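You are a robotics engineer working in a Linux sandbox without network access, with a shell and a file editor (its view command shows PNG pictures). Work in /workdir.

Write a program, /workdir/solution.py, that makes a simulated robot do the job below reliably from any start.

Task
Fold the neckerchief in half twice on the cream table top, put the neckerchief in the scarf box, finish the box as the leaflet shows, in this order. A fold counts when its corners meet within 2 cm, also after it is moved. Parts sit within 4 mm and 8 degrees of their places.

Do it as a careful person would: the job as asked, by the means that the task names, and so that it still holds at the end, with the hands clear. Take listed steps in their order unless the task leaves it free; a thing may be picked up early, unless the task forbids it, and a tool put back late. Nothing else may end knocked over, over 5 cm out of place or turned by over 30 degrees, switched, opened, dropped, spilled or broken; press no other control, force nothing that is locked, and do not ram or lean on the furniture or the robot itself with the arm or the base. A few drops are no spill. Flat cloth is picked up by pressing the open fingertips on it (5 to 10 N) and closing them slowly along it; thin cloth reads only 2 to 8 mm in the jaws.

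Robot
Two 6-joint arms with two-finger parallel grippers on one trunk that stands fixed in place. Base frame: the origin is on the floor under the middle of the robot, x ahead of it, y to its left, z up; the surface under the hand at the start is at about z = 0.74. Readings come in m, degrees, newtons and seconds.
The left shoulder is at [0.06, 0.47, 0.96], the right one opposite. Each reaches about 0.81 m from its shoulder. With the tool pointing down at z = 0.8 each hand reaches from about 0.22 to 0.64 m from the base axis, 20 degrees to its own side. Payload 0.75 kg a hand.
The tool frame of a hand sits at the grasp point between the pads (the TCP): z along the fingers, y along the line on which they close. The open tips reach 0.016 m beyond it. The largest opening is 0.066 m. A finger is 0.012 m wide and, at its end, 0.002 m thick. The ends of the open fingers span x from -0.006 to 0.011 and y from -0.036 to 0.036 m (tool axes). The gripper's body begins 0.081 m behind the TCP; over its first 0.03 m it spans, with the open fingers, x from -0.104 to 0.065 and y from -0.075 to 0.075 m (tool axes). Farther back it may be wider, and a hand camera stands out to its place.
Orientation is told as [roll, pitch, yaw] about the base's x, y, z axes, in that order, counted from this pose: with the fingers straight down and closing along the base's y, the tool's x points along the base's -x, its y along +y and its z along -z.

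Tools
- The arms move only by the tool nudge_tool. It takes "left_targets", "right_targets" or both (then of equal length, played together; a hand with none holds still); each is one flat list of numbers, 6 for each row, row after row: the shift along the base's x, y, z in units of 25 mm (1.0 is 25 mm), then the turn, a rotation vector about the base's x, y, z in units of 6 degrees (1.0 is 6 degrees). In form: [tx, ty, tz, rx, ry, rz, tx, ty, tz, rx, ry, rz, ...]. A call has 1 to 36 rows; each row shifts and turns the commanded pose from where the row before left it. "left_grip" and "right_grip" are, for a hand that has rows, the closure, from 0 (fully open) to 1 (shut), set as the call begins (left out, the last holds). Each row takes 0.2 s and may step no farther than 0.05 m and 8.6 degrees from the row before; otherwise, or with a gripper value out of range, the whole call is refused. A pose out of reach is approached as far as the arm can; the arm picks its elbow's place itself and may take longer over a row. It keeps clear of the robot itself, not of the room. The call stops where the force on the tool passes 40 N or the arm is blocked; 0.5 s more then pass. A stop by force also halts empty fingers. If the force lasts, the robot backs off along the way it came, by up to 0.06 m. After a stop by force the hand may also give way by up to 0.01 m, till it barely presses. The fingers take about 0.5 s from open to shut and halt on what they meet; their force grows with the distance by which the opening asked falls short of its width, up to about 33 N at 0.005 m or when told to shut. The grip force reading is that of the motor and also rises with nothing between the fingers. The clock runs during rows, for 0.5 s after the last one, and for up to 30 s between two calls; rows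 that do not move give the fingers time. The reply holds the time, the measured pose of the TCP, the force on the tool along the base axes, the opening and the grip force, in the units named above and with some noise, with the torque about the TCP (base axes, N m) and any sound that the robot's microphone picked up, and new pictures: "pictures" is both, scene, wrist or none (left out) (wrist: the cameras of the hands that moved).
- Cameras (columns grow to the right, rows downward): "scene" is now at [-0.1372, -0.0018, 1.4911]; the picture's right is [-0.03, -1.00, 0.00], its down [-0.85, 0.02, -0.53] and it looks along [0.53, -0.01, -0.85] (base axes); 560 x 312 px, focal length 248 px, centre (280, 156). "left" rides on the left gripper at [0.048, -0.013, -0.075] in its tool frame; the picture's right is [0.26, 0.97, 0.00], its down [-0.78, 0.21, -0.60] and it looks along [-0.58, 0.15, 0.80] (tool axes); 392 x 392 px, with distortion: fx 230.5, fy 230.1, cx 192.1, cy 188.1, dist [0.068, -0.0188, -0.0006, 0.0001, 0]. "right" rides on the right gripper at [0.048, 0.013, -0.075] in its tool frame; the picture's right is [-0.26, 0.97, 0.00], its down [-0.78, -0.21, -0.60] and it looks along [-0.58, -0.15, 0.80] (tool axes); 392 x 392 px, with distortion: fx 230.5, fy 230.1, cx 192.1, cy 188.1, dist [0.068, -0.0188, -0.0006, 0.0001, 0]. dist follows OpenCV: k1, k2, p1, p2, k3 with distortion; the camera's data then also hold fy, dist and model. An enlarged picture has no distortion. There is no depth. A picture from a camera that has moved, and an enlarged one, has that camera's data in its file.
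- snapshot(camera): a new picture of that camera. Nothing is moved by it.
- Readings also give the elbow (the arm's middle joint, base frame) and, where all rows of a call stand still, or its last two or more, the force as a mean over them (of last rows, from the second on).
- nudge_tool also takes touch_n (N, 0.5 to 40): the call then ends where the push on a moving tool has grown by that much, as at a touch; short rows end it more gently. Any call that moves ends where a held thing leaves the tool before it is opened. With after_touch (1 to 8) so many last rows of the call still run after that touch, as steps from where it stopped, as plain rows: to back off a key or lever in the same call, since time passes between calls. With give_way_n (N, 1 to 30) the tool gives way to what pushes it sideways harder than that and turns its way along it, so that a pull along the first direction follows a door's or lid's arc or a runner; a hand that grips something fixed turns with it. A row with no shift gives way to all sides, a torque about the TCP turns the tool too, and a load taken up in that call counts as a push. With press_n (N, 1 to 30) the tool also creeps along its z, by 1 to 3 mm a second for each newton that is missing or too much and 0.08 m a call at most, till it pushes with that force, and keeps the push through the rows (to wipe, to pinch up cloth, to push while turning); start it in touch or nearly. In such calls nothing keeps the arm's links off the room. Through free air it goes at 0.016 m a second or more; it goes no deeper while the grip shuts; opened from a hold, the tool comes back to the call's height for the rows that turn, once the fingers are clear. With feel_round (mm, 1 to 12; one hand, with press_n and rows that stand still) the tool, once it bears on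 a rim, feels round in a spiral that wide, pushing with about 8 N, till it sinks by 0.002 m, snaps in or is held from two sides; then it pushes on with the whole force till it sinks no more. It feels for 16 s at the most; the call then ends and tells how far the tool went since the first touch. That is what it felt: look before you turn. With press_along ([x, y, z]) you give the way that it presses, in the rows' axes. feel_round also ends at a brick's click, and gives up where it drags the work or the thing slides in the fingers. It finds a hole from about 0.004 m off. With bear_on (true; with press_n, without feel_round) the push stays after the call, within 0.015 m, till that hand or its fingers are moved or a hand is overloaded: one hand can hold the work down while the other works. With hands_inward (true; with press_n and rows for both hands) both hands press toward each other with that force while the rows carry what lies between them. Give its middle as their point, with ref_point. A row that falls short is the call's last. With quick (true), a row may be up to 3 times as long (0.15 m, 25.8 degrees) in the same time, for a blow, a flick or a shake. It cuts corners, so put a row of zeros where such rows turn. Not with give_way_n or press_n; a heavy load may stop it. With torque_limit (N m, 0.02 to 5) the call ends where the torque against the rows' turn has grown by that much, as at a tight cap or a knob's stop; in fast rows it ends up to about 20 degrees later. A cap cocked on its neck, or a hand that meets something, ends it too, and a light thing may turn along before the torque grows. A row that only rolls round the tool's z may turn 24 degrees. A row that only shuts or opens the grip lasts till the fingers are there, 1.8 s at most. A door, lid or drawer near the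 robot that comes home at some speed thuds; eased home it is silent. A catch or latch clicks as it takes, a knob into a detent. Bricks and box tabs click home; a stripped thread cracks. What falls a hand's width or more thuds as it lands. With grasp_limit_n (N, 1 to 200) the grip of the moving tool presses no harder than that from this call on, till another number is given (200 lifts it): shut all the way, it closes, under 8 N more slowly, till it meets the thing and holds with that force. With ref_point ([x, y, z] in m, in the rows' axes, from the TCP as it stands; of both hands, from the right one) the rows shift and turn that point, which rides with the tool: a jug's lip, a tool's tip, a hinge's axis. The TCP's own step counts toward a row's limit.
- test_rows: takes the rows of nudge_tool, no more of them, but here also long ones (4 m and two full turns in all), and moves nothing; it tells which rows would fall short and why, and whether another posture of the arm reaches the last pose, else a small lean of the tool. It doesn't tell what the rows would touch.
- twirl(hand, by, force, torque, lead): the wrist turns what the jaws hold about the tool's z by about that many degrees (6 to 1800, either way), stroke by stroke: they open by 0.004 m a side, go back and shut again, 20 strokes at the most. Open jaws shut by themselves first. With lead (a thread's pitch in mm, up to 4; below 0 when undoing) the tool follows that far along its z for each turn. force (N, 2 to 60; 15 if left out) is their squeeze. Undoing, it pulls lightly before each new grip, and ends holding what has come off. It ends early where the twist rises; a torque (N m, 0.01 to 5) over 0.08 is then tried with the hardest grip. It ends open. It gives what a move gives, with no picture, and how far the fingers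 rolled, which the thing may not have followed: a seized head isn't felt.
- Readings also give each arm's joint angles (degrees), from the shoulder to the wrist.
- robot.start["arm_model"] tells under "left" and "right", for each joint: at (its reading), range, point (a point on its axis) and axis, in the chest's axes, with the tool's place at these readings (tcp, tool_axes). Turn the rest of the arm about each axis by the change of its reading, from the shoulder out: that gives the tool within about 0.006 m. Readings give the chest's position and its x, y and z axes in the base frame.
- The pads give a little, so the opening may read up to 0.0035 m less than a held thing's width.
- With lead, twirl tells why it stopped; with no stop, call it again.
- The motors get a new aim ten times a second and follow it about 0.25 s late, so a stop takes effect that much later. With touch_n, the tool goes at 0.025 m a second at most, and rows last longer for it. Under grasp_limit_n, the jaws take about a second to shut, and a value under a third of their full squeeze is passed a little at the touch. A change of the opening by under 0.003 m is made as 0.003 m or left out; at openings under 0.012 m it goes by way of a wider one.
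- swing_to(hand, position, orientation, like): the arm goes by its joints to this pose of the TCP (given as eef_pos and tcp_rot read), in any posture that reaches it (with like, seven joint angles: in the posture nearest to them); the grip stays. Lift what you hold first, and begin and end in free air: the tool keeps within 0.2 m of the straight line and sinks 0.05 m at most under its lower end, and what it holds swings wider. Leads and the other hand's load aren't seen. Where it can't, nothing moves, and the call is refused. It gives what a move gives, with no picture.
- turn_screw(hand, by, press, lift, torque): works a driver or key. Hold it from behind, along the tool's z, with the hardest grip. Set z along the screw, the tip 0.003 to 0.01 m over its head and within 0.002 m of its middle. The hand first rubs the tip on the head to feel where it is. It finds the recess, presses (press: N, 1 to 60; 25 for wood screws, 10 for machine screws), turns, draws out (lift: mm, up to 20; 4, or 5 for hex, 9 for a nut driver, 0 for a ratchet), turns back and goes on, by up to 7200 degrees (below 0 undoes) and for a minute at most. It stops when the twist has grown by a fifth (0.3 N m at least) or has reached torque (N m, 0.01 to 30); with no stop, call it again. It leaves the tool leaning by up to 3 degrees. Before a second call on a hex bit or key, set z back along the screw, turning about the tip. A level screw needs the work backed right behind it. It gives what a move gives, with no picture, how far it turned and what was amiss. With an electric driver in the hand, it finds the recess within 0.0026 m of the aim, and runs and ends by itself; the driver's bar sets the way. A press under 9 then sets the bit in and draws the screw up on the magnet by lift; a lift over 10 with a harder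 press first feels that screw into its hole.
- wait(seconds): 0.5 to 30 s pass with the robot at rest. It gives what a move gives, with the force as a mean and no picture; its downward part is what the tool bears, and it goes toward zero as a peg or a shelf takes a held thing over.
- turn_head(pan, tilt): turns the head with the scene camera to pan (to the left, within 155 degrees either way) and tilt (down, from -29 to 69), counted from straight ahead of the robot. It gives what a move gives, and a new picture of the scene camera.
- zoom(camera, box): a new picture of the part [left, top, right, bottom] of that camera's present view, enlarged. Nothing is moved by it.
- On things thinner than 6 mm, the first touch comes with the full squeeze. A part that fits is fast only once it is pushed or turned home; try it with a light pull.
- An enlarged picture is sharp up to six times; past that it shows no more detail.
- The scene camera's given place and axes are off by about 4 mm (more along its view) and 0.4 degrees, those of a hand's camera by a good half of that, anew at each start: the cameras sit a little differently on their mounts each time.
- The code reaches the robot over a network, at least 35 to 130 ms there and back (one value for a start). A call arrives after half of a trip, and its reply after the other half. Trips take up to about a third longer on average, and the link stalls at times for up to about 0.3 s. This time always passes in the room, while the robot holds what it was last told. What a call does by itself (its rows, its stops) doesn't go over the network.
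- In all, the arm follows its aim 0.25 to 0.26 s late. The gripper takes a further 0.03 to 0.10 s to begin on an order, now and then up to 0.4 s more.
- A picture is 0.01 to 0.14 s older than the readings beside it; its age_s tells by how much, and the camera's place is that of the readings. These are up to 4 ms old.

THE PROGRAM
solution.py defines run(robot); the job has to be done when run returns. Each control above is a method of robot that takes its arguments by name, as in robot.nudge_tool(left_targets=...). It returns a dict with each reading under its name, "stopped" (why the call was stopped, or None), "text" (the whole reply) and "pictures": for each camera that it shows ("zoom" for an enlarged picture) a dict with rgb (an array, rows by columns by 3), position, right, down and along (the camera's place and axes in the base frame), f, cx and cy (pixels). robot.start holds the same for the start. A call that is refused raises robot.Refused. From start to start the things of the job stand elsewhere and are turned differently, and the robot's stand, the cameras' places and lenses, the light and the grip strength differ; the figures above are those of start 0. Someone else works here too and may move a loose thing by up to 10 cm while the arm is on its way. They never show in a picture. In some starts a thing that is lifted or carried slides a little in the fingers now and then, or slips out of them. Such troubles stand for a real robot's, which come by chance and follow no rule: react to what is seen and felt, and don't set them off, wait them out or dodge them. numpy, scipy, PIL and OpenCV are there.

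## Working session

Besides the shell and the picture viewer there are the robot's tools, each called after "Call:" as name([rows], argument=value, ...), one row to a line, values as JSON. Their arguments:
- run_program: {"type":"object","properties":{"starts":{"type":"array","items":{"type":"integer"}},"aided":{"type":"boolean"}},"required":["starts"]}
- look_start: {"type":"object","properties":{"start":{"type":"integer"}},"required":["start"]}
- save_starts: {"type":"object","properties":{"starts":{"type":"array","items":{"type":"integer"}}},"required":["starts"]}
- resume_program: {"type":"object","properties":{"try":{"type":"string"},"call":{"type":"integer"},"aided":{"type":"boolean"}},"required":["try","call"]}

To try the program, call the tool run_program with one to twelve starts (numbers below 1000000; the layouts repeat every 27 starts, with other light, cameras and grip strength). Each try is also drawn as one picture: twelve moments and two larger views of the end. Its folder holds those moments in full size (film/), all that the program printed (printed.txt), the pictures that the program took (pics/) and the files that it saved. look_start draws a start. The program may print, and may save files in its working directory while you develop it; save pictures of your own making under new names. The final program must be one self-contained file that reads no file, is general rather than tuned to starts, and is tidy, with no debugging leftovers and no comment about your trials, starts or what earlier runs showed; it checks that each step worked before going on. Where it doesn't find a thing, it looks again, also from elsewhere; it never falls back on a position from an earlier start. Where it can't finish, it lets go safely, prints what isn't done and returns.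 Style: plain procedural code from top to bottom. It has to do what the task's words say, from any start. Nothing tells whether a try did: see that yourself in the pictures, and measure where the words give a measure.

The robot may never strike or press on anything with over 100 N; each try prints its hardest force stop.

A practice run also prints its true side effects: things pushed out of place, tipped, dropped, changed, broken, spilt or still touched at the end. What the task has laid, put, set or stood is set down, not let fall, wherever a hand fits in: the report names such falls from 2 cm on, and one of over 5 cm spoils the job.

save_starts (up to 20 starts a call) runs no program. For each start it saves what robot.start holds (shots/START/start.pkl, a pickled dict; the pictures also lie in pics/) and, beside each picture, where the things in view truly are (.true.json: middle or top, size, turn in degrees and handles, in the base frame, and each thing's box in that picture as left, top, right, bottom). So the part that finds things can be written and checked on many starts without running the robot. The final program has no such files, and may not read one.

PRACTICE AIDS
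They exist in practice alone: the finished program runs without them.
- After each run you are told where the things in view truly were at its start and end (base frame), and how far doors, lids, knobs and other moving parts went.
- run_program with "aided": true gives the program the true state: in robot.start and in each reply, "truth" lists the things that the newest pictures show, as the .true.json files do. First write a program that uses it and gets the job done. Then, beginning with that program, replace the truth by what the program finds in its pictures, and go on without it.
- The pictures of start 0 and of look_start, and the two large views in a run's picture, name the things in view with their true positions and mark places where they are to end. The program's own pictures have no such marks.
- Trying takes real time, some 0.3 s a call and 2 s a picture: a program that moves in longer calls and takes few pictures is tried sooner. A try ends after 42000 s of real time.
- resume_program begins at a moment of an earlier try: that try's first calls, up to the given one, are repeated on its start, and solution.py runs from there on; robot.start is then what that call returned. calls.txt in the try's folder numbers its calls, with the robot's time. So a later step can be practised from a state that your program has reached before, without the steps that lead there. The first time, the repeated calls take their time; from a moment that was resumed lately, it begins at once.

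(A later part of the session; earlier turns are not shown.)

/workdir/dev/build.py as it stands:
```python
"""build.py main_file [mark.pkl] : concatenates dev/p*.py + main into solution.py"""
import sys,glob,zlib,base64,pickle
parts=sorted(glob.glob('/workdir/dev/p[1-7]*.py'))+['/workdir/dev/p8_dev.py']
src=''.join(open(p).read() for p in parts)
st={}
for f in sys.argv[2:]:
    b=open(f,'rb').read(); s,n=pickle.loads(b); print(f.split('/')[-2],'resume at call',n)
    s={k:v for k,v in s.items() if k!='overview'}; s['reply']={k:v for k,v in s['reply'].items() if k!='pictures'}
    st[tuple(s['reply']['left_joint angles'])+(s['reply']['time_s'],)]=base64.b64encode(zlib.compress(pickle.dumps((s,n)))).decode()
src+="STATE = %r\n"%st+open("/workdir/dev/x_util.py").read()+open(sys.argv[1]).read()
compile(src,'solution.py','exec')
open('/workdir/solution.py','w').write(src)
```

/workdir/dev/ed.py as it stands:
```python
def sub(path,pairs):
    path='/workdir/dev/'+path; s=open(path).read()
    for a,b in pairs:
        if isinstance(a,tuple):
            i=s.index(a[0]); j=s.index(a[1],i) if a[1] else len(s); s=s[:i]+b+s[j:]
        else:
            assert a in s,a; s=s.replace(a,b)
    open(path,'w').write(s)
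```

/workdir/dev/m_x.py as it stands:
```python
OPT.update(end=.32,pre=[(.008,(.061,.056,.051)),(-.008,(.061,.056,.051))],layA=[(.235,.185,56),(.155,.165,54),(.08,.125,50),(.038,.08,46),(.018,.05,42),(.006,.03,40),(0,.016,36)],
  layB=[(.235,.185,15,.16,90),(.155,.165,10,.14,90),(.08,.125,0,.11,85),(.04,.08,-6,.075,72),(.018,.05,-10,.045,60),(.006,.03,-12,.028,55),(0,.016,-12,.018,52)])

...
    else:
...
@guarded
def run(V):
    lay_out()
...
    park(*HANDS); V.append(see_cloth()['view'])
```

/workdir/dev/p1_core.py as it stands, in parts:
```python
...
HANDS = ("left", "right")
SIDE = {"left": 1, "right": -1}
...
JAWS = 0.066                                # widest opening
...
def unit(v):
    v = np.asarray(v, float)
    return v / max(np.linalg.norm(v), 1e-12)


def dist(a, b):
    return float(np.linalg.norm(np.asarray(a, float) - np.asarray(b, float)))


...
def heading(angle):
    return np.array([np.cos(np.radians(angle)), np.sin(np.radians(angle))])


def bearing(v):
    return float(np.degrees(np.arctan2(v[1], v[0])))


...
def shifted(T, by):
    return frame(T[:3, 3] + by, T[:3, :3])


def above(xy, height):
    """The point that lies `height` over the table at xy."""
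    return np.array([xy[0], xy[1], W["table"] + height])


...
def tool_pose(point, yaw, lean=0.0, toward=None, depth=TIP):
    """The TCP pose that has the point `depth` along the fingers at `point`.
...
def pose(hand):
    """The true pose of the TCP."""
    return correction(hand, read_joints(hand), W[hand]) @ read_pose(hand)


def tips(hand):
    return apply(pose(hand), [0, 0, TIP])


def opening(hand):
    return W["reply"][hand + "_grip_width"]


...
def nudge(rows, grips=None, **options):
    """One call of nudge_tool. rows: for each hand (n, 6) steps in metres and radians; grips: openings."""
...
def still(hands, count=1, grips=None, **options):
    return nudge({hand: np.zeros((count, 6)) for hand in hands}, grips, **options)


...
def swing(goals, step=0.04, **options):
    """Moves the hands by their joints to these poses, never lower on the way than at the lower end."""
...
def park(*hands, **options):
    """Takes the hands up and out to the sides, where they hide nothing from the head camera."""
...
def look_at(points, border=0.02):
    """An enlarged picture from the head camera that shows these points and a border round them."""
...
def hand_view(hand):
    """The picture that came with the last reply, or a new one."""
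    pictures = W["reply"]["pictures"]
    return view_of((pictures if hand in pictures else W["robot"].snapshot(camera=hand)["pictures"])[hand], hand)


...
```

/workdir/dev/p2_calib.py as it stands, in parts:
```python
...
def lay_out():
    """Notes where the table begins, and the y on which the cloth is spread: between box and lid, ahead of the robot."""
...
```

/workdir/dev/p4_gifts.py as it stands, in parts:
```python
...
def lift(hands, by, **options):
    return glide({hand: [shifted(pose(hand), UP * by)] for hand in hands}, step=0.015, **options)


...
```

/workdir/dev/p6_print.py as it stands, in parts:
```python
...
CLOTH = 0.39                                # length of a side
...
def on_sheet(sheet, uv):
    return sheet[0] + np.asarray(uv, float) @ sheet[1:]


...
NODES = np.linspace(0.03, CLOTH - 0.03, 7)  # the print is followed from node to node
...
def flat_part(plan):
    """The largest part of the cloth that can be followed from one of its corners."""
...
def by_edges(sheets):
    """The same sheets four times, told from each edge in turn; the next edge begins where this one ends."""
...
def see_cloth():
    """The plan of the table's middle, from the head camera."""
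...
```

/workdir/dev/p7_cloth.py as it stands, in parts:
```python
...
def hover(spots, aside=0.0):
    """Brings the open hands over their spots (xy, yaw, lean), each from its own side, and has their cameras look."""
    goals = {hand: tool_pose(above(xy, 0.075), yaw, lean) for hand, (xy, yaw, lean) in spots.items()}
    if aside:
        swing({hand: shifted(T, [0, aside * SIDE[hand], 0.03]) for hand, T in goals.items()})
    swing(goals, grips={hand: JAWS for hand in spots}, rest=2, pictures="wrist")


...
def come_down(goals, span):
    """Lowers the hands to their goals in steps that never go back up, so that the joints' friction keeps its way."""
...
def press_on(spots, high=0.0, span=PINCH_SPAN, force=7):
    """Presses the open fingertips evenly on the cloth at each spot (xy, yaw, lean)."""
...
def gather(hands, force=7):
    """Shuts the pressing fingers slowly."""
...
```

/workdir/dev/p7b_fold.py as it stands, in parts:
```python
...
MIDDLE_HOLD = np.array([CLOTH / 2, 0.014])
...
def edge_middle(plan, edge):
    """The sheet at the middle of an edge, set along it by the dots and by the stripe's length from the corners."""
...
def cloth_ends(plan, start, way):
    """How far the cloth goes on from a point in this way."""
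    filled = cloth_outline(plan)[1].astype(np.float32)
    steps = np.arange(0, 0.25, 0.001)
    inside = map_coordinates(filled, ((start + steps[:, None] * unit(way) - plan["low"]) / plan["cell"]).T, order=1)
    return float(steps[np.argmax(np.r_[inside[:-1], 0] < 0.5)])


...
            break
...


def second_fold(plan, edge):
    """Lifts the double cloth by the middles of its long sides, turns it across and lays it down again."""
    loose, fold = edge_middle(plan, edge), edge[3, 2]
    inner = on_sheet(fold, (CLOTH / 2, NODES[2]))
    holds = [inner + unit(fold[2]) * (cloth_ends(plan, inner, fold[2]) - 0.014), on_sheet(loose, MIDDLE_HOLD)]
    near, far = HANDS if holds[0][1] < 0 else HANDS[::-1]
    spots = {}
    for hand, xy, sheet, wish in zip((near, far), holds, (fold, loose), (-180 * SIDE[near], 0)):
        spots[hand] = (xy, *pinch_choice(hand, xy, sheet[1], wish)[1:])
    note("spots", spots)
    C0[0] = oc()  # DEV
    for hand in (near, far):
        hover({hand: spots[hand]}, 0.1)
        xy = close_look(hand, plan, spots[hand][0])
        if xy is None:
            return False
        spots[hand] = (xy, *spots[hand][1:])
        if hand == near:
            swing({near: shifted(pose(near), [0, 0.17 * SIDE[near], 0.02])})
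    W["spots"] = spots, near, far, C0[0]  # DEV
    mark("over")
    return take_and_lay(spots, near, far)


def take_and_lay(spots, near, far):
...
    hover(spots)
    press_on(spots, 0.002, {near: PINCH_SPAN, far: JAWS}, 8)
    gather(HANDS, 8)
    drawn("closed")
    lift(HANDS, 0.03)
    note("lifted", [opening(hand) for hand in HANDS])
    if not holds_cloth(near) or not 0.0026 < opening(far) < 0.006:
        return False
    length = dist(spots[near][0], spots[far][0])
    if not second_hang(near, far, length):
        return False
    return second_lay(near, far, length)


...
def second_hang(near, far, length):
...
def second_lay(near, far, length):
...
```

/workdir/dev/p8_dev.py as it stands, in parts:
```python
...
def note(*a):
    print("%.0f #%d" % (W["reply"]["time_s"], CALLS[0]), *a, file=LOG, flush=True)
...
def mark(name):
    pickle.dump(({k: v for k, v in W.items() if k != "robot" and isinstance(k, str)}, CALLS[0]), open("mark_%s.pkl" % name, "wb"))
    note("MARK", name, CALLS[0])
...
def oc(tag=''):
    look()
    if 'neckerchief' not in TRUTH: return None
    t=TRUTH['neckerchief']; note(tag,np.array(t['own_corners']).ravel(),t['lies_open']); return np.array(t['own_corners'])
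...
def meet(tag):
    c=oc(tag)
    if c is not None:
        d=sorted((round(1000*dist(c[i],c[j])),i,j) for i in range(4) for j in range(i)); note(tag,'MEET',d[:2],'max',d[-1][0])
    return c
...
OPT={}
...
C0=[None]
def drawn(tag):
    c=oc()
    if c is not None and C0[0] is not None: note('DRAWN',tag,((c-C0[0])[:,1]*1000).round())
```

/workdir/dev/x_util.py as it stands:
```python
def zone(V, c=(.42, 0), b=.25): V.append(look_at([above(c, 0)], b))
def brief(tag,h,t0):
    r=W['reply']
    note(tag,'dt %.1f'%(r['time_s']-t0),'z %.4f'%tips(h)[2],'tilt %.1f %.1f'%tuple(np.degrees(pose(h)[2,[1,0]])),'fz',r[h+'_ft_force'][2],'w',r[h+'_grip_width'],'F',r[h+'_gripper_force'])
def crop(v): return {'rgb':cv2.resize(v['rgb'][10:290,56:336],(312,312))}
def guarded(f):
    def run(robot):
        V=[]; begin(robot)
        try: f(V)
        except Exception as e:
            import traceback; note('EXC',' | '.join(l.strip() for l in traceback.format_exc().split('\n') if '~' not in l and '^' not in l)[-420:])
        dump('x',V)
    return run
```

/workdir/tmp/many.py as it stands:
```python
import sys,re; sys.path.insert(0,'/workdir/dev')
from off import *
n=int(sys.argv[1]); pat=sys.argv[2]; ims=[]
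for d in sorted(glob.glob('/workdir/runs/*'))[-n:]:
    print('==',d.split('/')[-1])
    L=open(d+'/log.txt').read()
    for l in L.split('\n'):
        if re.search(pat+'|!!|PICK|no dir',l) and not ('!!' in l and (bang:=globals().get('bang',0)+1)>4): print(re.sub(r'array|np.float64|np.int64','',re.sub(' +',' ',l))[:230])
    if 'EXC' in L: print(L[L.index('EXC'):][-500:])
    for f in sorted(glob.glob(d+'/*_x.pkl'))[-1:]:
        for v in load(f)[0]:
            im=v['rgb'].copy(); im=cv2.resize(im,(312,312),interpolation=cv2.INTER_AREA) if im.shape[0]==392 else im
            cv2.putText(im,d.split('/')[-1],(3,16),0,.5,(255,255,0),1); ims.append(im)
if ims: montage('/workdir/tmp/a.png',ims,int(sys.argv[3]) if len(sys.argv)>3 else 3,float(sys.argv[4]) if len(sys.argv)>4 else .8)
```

```bash
cd /workdir; python3 tmp/many.py 1 'hang|MEET|bar|ok|lifted|spots|pinched|pressed|DRAWN|upB|MARK|laid2' 2 .8
```

```text
== 077_start19
285 #149 close look left [-3.91 0.668] 0.08
285 #149 close look right [ 0.366 -1.169] 0.10
295 #158 pressed [([ 1.851, -1.711, -0.368]), ([ 1.292, -0.062, 1.827])]
300 #159 pinched [('left', 0.0021), ('right', 0.0022)]
302 #160 lifted [0.0021, 0.0021]
304 #161 bar [([ 7., -6., 2.]), ([7., 9., 5.])] [0.0021, 0.0017]
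306 #162 bar [([-1., 3., 13.]), ([-0., -5., 11.])] [0.0022, 0.0021]
308 #163 bar [([-1., 2., -4.]), ([-3., -2., -6.])] [0.0022, 0.0021]
308 #164 hangA left [0 1] [([ 11.583, 12.883, -176.97 ]), ([ 36.583, 13.883, -167.97 ])]
308 #164 hangA right [3 2] [([ 14.319, -7.547, -172.638]), ([ -0.681, -1.547, -177.638])]
308 #164 MARK hangA 164
311 #165 bar [([-1., -6., 7.]), ([ 2., 3., 10.])] [0.0021, 0.0021]
313 #166 bar [([-4., 7., -3.]), ([-3., -3., -2.])] [0.0021, 0.0021]
313 #167 laidA MEET [(4, 1, 0), (8, 3, 2)] max 393
316 #169 ok True
322 #172 fold1 MEET [(5, 1, 0), (8, 3, 2)] max 393
322 #173 MARK fold1 173
322 #173 spots {'left': (([ 0.275, -0.042]), -180.47622886847364, (8)), 'right': (([ 0.441, -0.045]), -0.17690365822274146, (0))}
331 #176 close look left [-5.181 3.955] 0.27
339 #179 close look right [-0.697 -0.661] 0.01
339 #179 MARK over 179
349 #188 pressed [([3.21 , 2.983, 2.764])]
359 #193 DRAWN pre [-13. -13. 13. 11.]
369 #202 pressed [([4.208, 3.633, 2.839])]
374 #207 DRAWN pre [-12. -13. 20. 18.]
387 #217 pressed [([ 1.318, -2.754, 0.517]), ([3.533, 1.989, 2.606])]
394 #218 pinched [('left', 0.0025), ('right', 0.0032)]
394 #219 DRAWN closed [-26. -33. 63. 56.]
395 #220 lifted [0.0024, 0.0031]
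399 #221 bar [([ 1., -9., 11.]), ([ 4., -0., 6.])] [0.0024, 0.0032]
399 #222 upB [0.447 0.138 0.797 0.457 0.155 0.814 0.474 0.123 0.82 0.468 0.123 0.82 ] 0.06
399 #222 MARK upB 222
401 #223 bar [([3., 2., 8.]), ([-4., 6., 3.])] [0.0024, 0.0032]
403 #224 bar [([-0., 1., -1.]), ([-1., 1., 2.])] [0.0025, 0.0032]
403 #225 hangB [0.436 0.144 0.743 0.45 0.16 0.759 0.458 0.131 0.756 0.451 0.13 0.756] 0.07
406 #226 bar [([-3., 8., -9.]), ([-2., -3., -5.])] [0.0025, 0.0032]
406 #227 laid2 [0.45 0.063 0.744 0.466 0.046 0.742 0.464 0.032 0.741 0.457 0.035 0.741] 0.26
406 #227 laid2 MEET [(8, 3, 2), (14, 2, 1)] max 34
416 #230 ok True
422 #233 fold2 MEET [(8, 3, 2), (16, 2, 1)] max 35
422 #234 MARK fold2 234
```

```bash
cd /workdir
cat > tmp/e.py <<'E'
import sys; sys.path.insert(0,'/workdir/dev')
from ed import sub
sub('p7b_fold.py',[(('def raise_both_layers','def second_fold'),'''def slide_ends(xy, along, start, end, force):
    """Presses the shut fingertips on the cloth at `start` to either side of xy, and slides them along till they are at `end`."""
    along = along * np.sign(along[1])
    goals = {hand: tool_pose(above(xy + SIDE[hand] * start * along, 0.004), bearing(-SIDE[hand] * along), 25) for hand in HANDS}
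    swing({hand: shifted(T, [0, 0.05 * SIDE[hand], 0.08]) for hand, T in goals.items()}, grips=dict.fromkeys(HANDS, 0))
    come_down(goals, 0)
    still(HANDS, 8, press_n=force, press_along=[0, 0, -1])
    first = {hand: tips(hand)[:2] for hand in HANDS}
    note("slide from", [(tips(hand) - above(xy, 0)) * 1000 for hand in HANDS])
    for _ in range(8):
        left = {hand: SIDE[hand] * (end - start) - (tips(hand)[:2] - first[hand]) @ along for hand in HANDS}
        left = {hand: way * (way * SIDE[hand] * (end - start) > 0 and abs(way) > 0.001) for hand, way in left.items()}
        if not any(left.values()):
            break
        nudge({hand: [np.r_[along * way / 5, 0, 0, 0, 0]] * 5 for hand, way in left.items()}, press_n=force, press_along=[0, 0, -1])
    note("slid", [(tips(hand)[:2] - first[hand]) * 1000 for hand in HANDS])
    lift(HANDS, 0.05)
    swing({hand: shifted(pose(hand), [0, 0.1 * SIDE[hand], 0.04]) for hand in HANDS})


'''),('''    raise_both_layers(far, spots[far], heading(spots[far][1] + 90))
''','''    slide_ends(spots[far][0], heading(spots[far][1] + 90), 0.06, 0.052, 6)
    drawn("arch")
''')])
E
python3 tmp/e.py; python3 - <<'E'
s=open('/workdir/dev/m_x.py').read(); s=s[s.index('OPT.update'):s.index('def e1')]
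s+='''
def trial(V,off,push,start=.06):
    park(*HANDS); plan=see_cloth(); c0=C0[0]=oc()
    if 'MOCK' in globals(): xy,al,yaw=np.array([.44,-.045]),np.array([0,1.]),0
    else:
        edge=[e for e in by_edges(flat_part(plan)) if (3,0) in e and (3,2) in e][0]; sh=edge_middle(plan,edge)
        al=unit(sh[1])*np.sign(sh[1][1]); xy=on_sheet(sh,MIDDLE_HOLD)+off*al; yaw=bearing(al)-90
    if c0 is not None: note('TRIAL',off,push,'true mid top/bottom',((c0[1]+c0[2])/2)[:2]-xy,((c0[0]+c0[3])/2)[:2]-xy)
    slide_ends(xy,al,start,start-push,6); drawn('arch'); h='right'
    hover({h:(xy,yaw,0)}); V.append(hand_view(h))
    press_on({h:(xy,yaw,0)},.002,JAWS,8); drawn('pressed'); gather([h],8); drawn('closed'); note('at',(tips(h)[:2]-xy)*1000)
    lift([h],.04); c=oc(); t=tips(h)
    if c is not None: note('ASYM top %.0f bottom %.0f'%(1000*(c[1][1]+c[2][1]-2*t[1]),1000*(c[0][1]+c[3][1]-2*t[1])),'inner extra %.0f'%(500*(c[0][1]-c[3][1]-c[1][1]+c[2][1])),opening(h))
    lift([h],-.03); still([h],3,{h:.04}); lift([h],.06); drawn('released')
    c=oc(); need=.03 if c is None else (.39-abs(c[1][1]-c[2][1]))/2+.002
    slide_ends(xy,al,.1,.1+need,4); drawn('smoothed'); meet('after')
@guarded
def run(V):
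    lay_out()
    for a in [(0,.008),(.004,.008),(-.004,.008),(0,.005)]: trial(V,*a)
    park(*HANDS); V.append(see_cloth()['view'])
'''
open('/workdir/dev/m_x.py','w').write(s)
E
python3 dev/build.py dev/m_x.py runs/077_start19/mark_fold1.pkl; python3 dev/mock.py runs/077_start19/mark_fold1.pkl
```

```text
077_start19 resume at call 173
ok
```

Call:
resume_program(try="077_start19", call=173, aided=true)

```text
start 19: the program ran to its end; ended at 404 s after 67 calls; force stops 0; side effects: none; picture: runs/078_start19/film.png
truly, at the start (base frame, m): neckerchief middle [0.389, -0.093, 0.758], its own corners [[0.377, -0.002, 0.741], [0.346, -0.112, 0.741], [0.334, -0.251, 0.741], [0.467, -0.023, 0.741]], 25% lying open; cream table top top [0.56, -0.05, 0.74], turned -90.0 degrees; scarf box top [0.359, -0.435, 0.744], turned -90.0 degrees; scarf box lid middle [0.416, 0.382, 0.766], turned -80.0 degrees; scent bottle middle [0.715, 0.47, 0.756], turned -85.0 degrees; cedar block middle [0.382, 0.162, 0.755], turned -165.0 degrees; ring case middle [0.647, 0.144, 0.755], turned 137.0 degrees; guest soap middle [0.582, -0.187, 0.754], turned -100.0 degrees; lip balm middle [0.594, -0.357, 0.754], turned -74.0 degrees; scarf box middle [0.39, -0.435, 0.76], turned -90.0 degrees
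truly, at the end (base frame, m): neckerchief middle [0.382, -0.034, 0.742], its own corners [[0.458, 0.17, 0.742], [0.47, 0.162, 0.741], [0.48, -0.226, 0.741], [0.479, -0.218, 0.741]], 49% lying open; cream table top top [0.56, -0.05, 0.74], turned -90.0 degrees; scarf box top [0.359, -0.435, 0.744], turned -90.0 degrees; scarf box lid middle [0.416, 0.382, 0.766], turned -80.0 degrees; scent bottle middle [0.715, 0.47, 0.756], turned -85.0 degrees; cedar block middle [0.305, 0.549, 0.755], turned -90.0 degrees; ring case middle [0.622, 0.473, 0.755], turned -180.0 degrees; guest soap middle [0.601, -0.411, 0.754], turned -90.0 degrees; lip balm middle [0.596, -0.464, 0.754], turned -91.0 degrees; scarf box middle [0.39, -0.435, 0.76], turned -90.0 degrees
```

```bash
cd /workdir; python3 tmp/many.py 1 'TRIAL|slid|MEET|pinched|pressed|DRAWN|ASYM| at ' 5 .9
```

```text
== 078_start19
322 #177 TRIAL 0 0.008 true mid top/bottom [0.012 0.002] [0.009 0.006]
338 #186 slide from [([ 2.951, 55.319, 3.859]), ([ 1.578, -57.422, 6.528])]
342 #189 slid [([ 3.994, -8.42 ]), ([5.745, 7.689])]
345 #192 DRAWN arch [-12. -12. 8. 7.]
364 #209 pressed [([3.336, 2.009, 2.827])]
364 #210 DRAWN pressed [-8. -8. 8. 7.]
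372 #211 pinched [('right', 0.0032)]
372 #212 DRAWN closed [-24. -35. 44. 38.]
372 #212 at [6.245 5.379]
373 #214 ASYM top 4 bottom 23 inner extra 8 0.0032
378 #218 DRAWN released [ -5. -19. 23. 18.]
390 #228 slide from [([ 4.323, 97.397, 3.943]), ([ -0.484, -99.851, 5.956])]
397 #232 slid [([-1.229, 21.298]), ([ 0.769, -21.208])]
399 #235 DRAWN smoothed [17. 10. 14. 14.]
399 #236 after MEET [(8, 3, 2), (14, 1, 0)] max 397
EXC Traceback (most recent call last): | File "solution.py", line 1993, in run | try: f(V) | File "solution.py", line 2019, in run | for a in [(0,.008),(.004,.008),(-.004,.008),(0,.005)]: trial(V,*a) | File "solution.py", line 2005, in trial | edge=[e for e in by_edges(flat_part(plan)) if (3,0) in e and (3,2) in e][0]; sh=edge_middle(plan,edge) | IndexError: list index out of range | 
```

View /workdir/tmp/a.png

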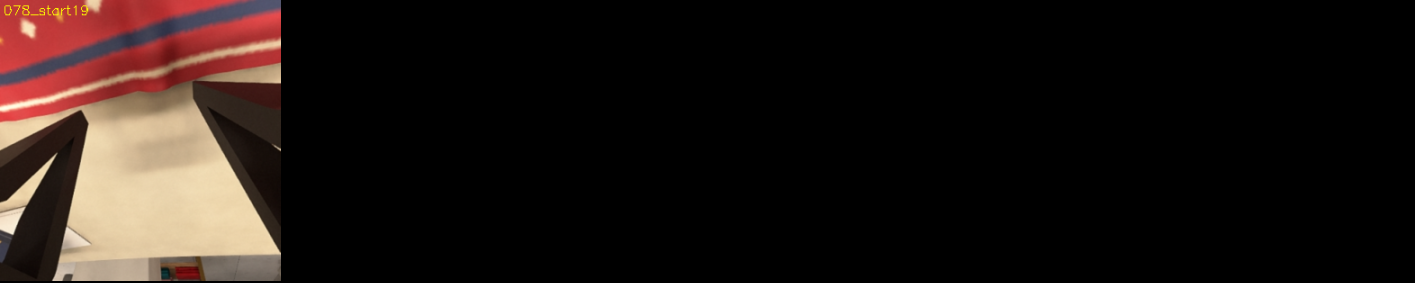

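```bash
cd /workdir
cp dev/m_x.py tmp/m_arch.py; python3 - <<'E'
s=open('/workdir/dev/m_x.py').read(); s=s[s.index('OPT.update'):s.index('def trial')]
s+='''
def xy_drawn(tag):
    c=oc()
    if c is not None: note('DRAWN',tag,((c-C0[0])[:,:2]*1000).round().ravel())
@guarded
def run(V):
    lay_out(); park(*HANDS); plan=see_cloth(); c0=C0[0]=oc(); near,far='left','right'
    if 'MOCK' in globals(): rim,al,spine=np.array([.455,-.045]),np.array([0,1.]),np.array([.26,-.045])
    else:
        edge=[e for e in by_edges(flat_part(plan)) if (3,0) in e and (3,2) in e][0]; sh=edge_middle(plan,edge); fold=edge[3,2]
        al=unit(sh[1])*np.sign(sh[1][1]); rim=on_sheet(sh,(CLOTH/2,0)); inner=on_sheet(fold,(CLOTH/2,NODES[2])); spine=inner+unit(fold[2])*cloth_ends(plan,inner,fold[2])
    out=unit(rim-spine); yaw=bearing(al)-90; note('rim',rim,'spine',spine,c0)
    spot=(spine+out*.036,yaw-90,0); hover({near:spot}); press_on({near:spot},.002,.045,7); p0=tips(near)
    for w in (.04,.035,.03,.025,.02):
        nudge({near:[np.r_[-out*.0008,0,0,0,0]]*3},{near:w},press_n=7)
    note('moved',(tips(near)-p0)*1000,opening(near)); xy_drawn('pulled'); V.append(look_at([above(rim,0)],.06))
    lift([near],.05); swing({near:shifted(pose(near),[0,.17,.04])}); xy_drawn('left'); V.append(look_at([above(rim,0)],.06)); V.append(see_cloth()['view'])
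    spot=(rim-out*.004,yaw,0); hover({far:spot}); V.append(hand_view(far)); mark('exposed')
    press_on({far:spot},.001); V.append(hand_view(far)); gather([far]); V.append(hand_view(far)); xy_drawn('closed')
    spot=(spine+out*.014,yaw-180,6); hover({near:spot},.1); press_on({near:spot},.002); gather([near]); lift(HANDS,.04); note('lifted',[opening(h) for h in HANDS]); xy_drawn('lifted')
    length=dist(tips(near)[:2],tips(far)[:2]); OPT['layB']=[(w,a,b,c+.02*(w>.1),d) for w,a,b,c,d in OPT['layB']]
    note('ok',second_hang(near,far,length) and second_lay(near,far,length)); park(*HANDS); meet('fold2'); V.append(see_cloth()['view']); mark('fold2')
'''
open('/workdir/dev/m_x.py','w').write(s)
E
python3 dev/build.py dev/m_x.py runs/077_start19/mark_fold1.pkl; python3 dev/mock.py runs/077_start19/mark_fold1.pkl
```

```text
077_start19 resume at call 173
EXC 'view']); mark('fold2') | File "solution.py", line 1896, in second_hang | if not sideways(near, far, length, [(way, 0.12, 0, 0.12, 5), (way, 0.22, 0, 0.22, 25), (0.235, 0.22, 10, 0.22, 60)], rest=4): | File "solution.py", line 1889, in sideways | glide(paths, **options) | File "solution.py", line 266, in glide | raise Trouble(f"the {hand} arm cannot follow its path") | Trouble: the right arm cannot follow its path | 
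```

Call:
resume_program(try="077_start19", call=173, aided=true)

```text
start 19: the program ran to its end; ended at 399 s after 55 calls; force stops 0; side effects: neckerchief is still touched; picture: runs/079_start19/film.png
truly, at the start (base frame, m): neckerchief middle [0.389, -0.093, 0.758], its own corners [[0.377, -0.002, 0.741], [0.346, -0.112, 0.741], [0.334, -0.251, 0.741], [0.467, -0.023, 0.741]], 25% lying open; cream table top top [0.56, -0.05, 0.74], turned -90.0 degrees; scarf box top [0.359, -0.435, 0.744], turned -90.0 degrees; scarf box lid middle [0.416, 0.382, 0.766], turned -80.0 degrees; scent bottle middle [0.715, 0.47, 0.756], turned -85.0 degrees; cedar block middle [0.382, 0.162, 0.755], turned -165.0 degrees; ring case middle [0.647, 0.144, 0.755], turned 137.0 degrees; guest soap middle [0.582, -0.187, 0.754], turned -100.0 degrees; lip balm middle [0.594, -0.357, 0.754], turned -74.0 degrees; scarf box middle [0.39, -0.435, 0.76], turned -90.0 degrees
truly, at the end (base frame, m): neckerchief middle [0.352, -0.037, 0.745], its own corners [[0.457, 0.129, 0.743], [0.457, 0.116, 0.743], [0.428, -0.209, 0.742], [0.428, -0.216, 0.741]], 44% lying open; cream table top top [0.56, -0.05, 0.74], turned -90.0 degrees; scarf box top [0.359, -0.435, 0.744], turned -90.0 degrees; scarf box lid middle [0.416, 0.382, 0.766], turned -80.0 degrees; scent bottle middle [0.715, 0.47, 0.756], turned -85.0 degrees; ring case middle [0.622, 0.473, 0.755], turned -180.0 degrees; guest soap middle [0.601, -0.411, 0.754], turned -90.0 degrees; scarf box middle [0.39, -0.435, 0.76], turned -90.0 degrees
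```

```bash
cd /workdir; python3 tmp/many.py 1 'rim|moved|MEET|pinched|pressed|DRAWN|lifted|upB|hangB|laid2|MARK' 4 .8
```

```text
== 079_start19
322 #177 rim [ 0.455 -0.045] spine [ 0.261 -0.042] [[ 0.45 0.153 0.743]
340 #187 pressed [([ 1.422, -4.164, -0.375])]
348 #192 moved [-6.058 -3.319 -0.029] 0.0183
348 #193 DRAWN pulled [ -6. -4. -9. -14. 0. 5. 1. -2.]
352 #197 DRAWN left [ -3. -3. -7. -14. -14. 18. -13. 2.]
358 #200 MARK exposed 200
368 #209 pressed [([3.389, 1.335, 2.176])]
374 #211 pinched [('right', 0.0022)]
374 #213 DRAWN closed [ 15. -18. 10. -29. 6. 36. 9. 19.]
389 #224 pressed [([ 2.636, -1.746, 0.45 ])]
397 #226 pinched [('left', 0.0032)]
398 #227 lifted [0.0021, 0.0021]
398 #228 DRAWN lifted [ 7. -24. 2. -36. -23. 31. -22. 16.]
EXC ark('fold2') | File "solution.py", line 1896, in second_hang | if not sideways(near, far, length, [(way, 0.12, 0, 0.12, 5), (way, 0.22, 0, 0.22, 25), (0.235, 0.22, 10, 0.22, 60)], rest=4): | File "solution.py", line 1889, in sideways | glide(paths, **options) | File "solution.py", line 266, in glide | raise Trouble(f"the {hand} arm cannot follow its path") | <run_path>.Trouble: the right arm cannot follow its path | 
```

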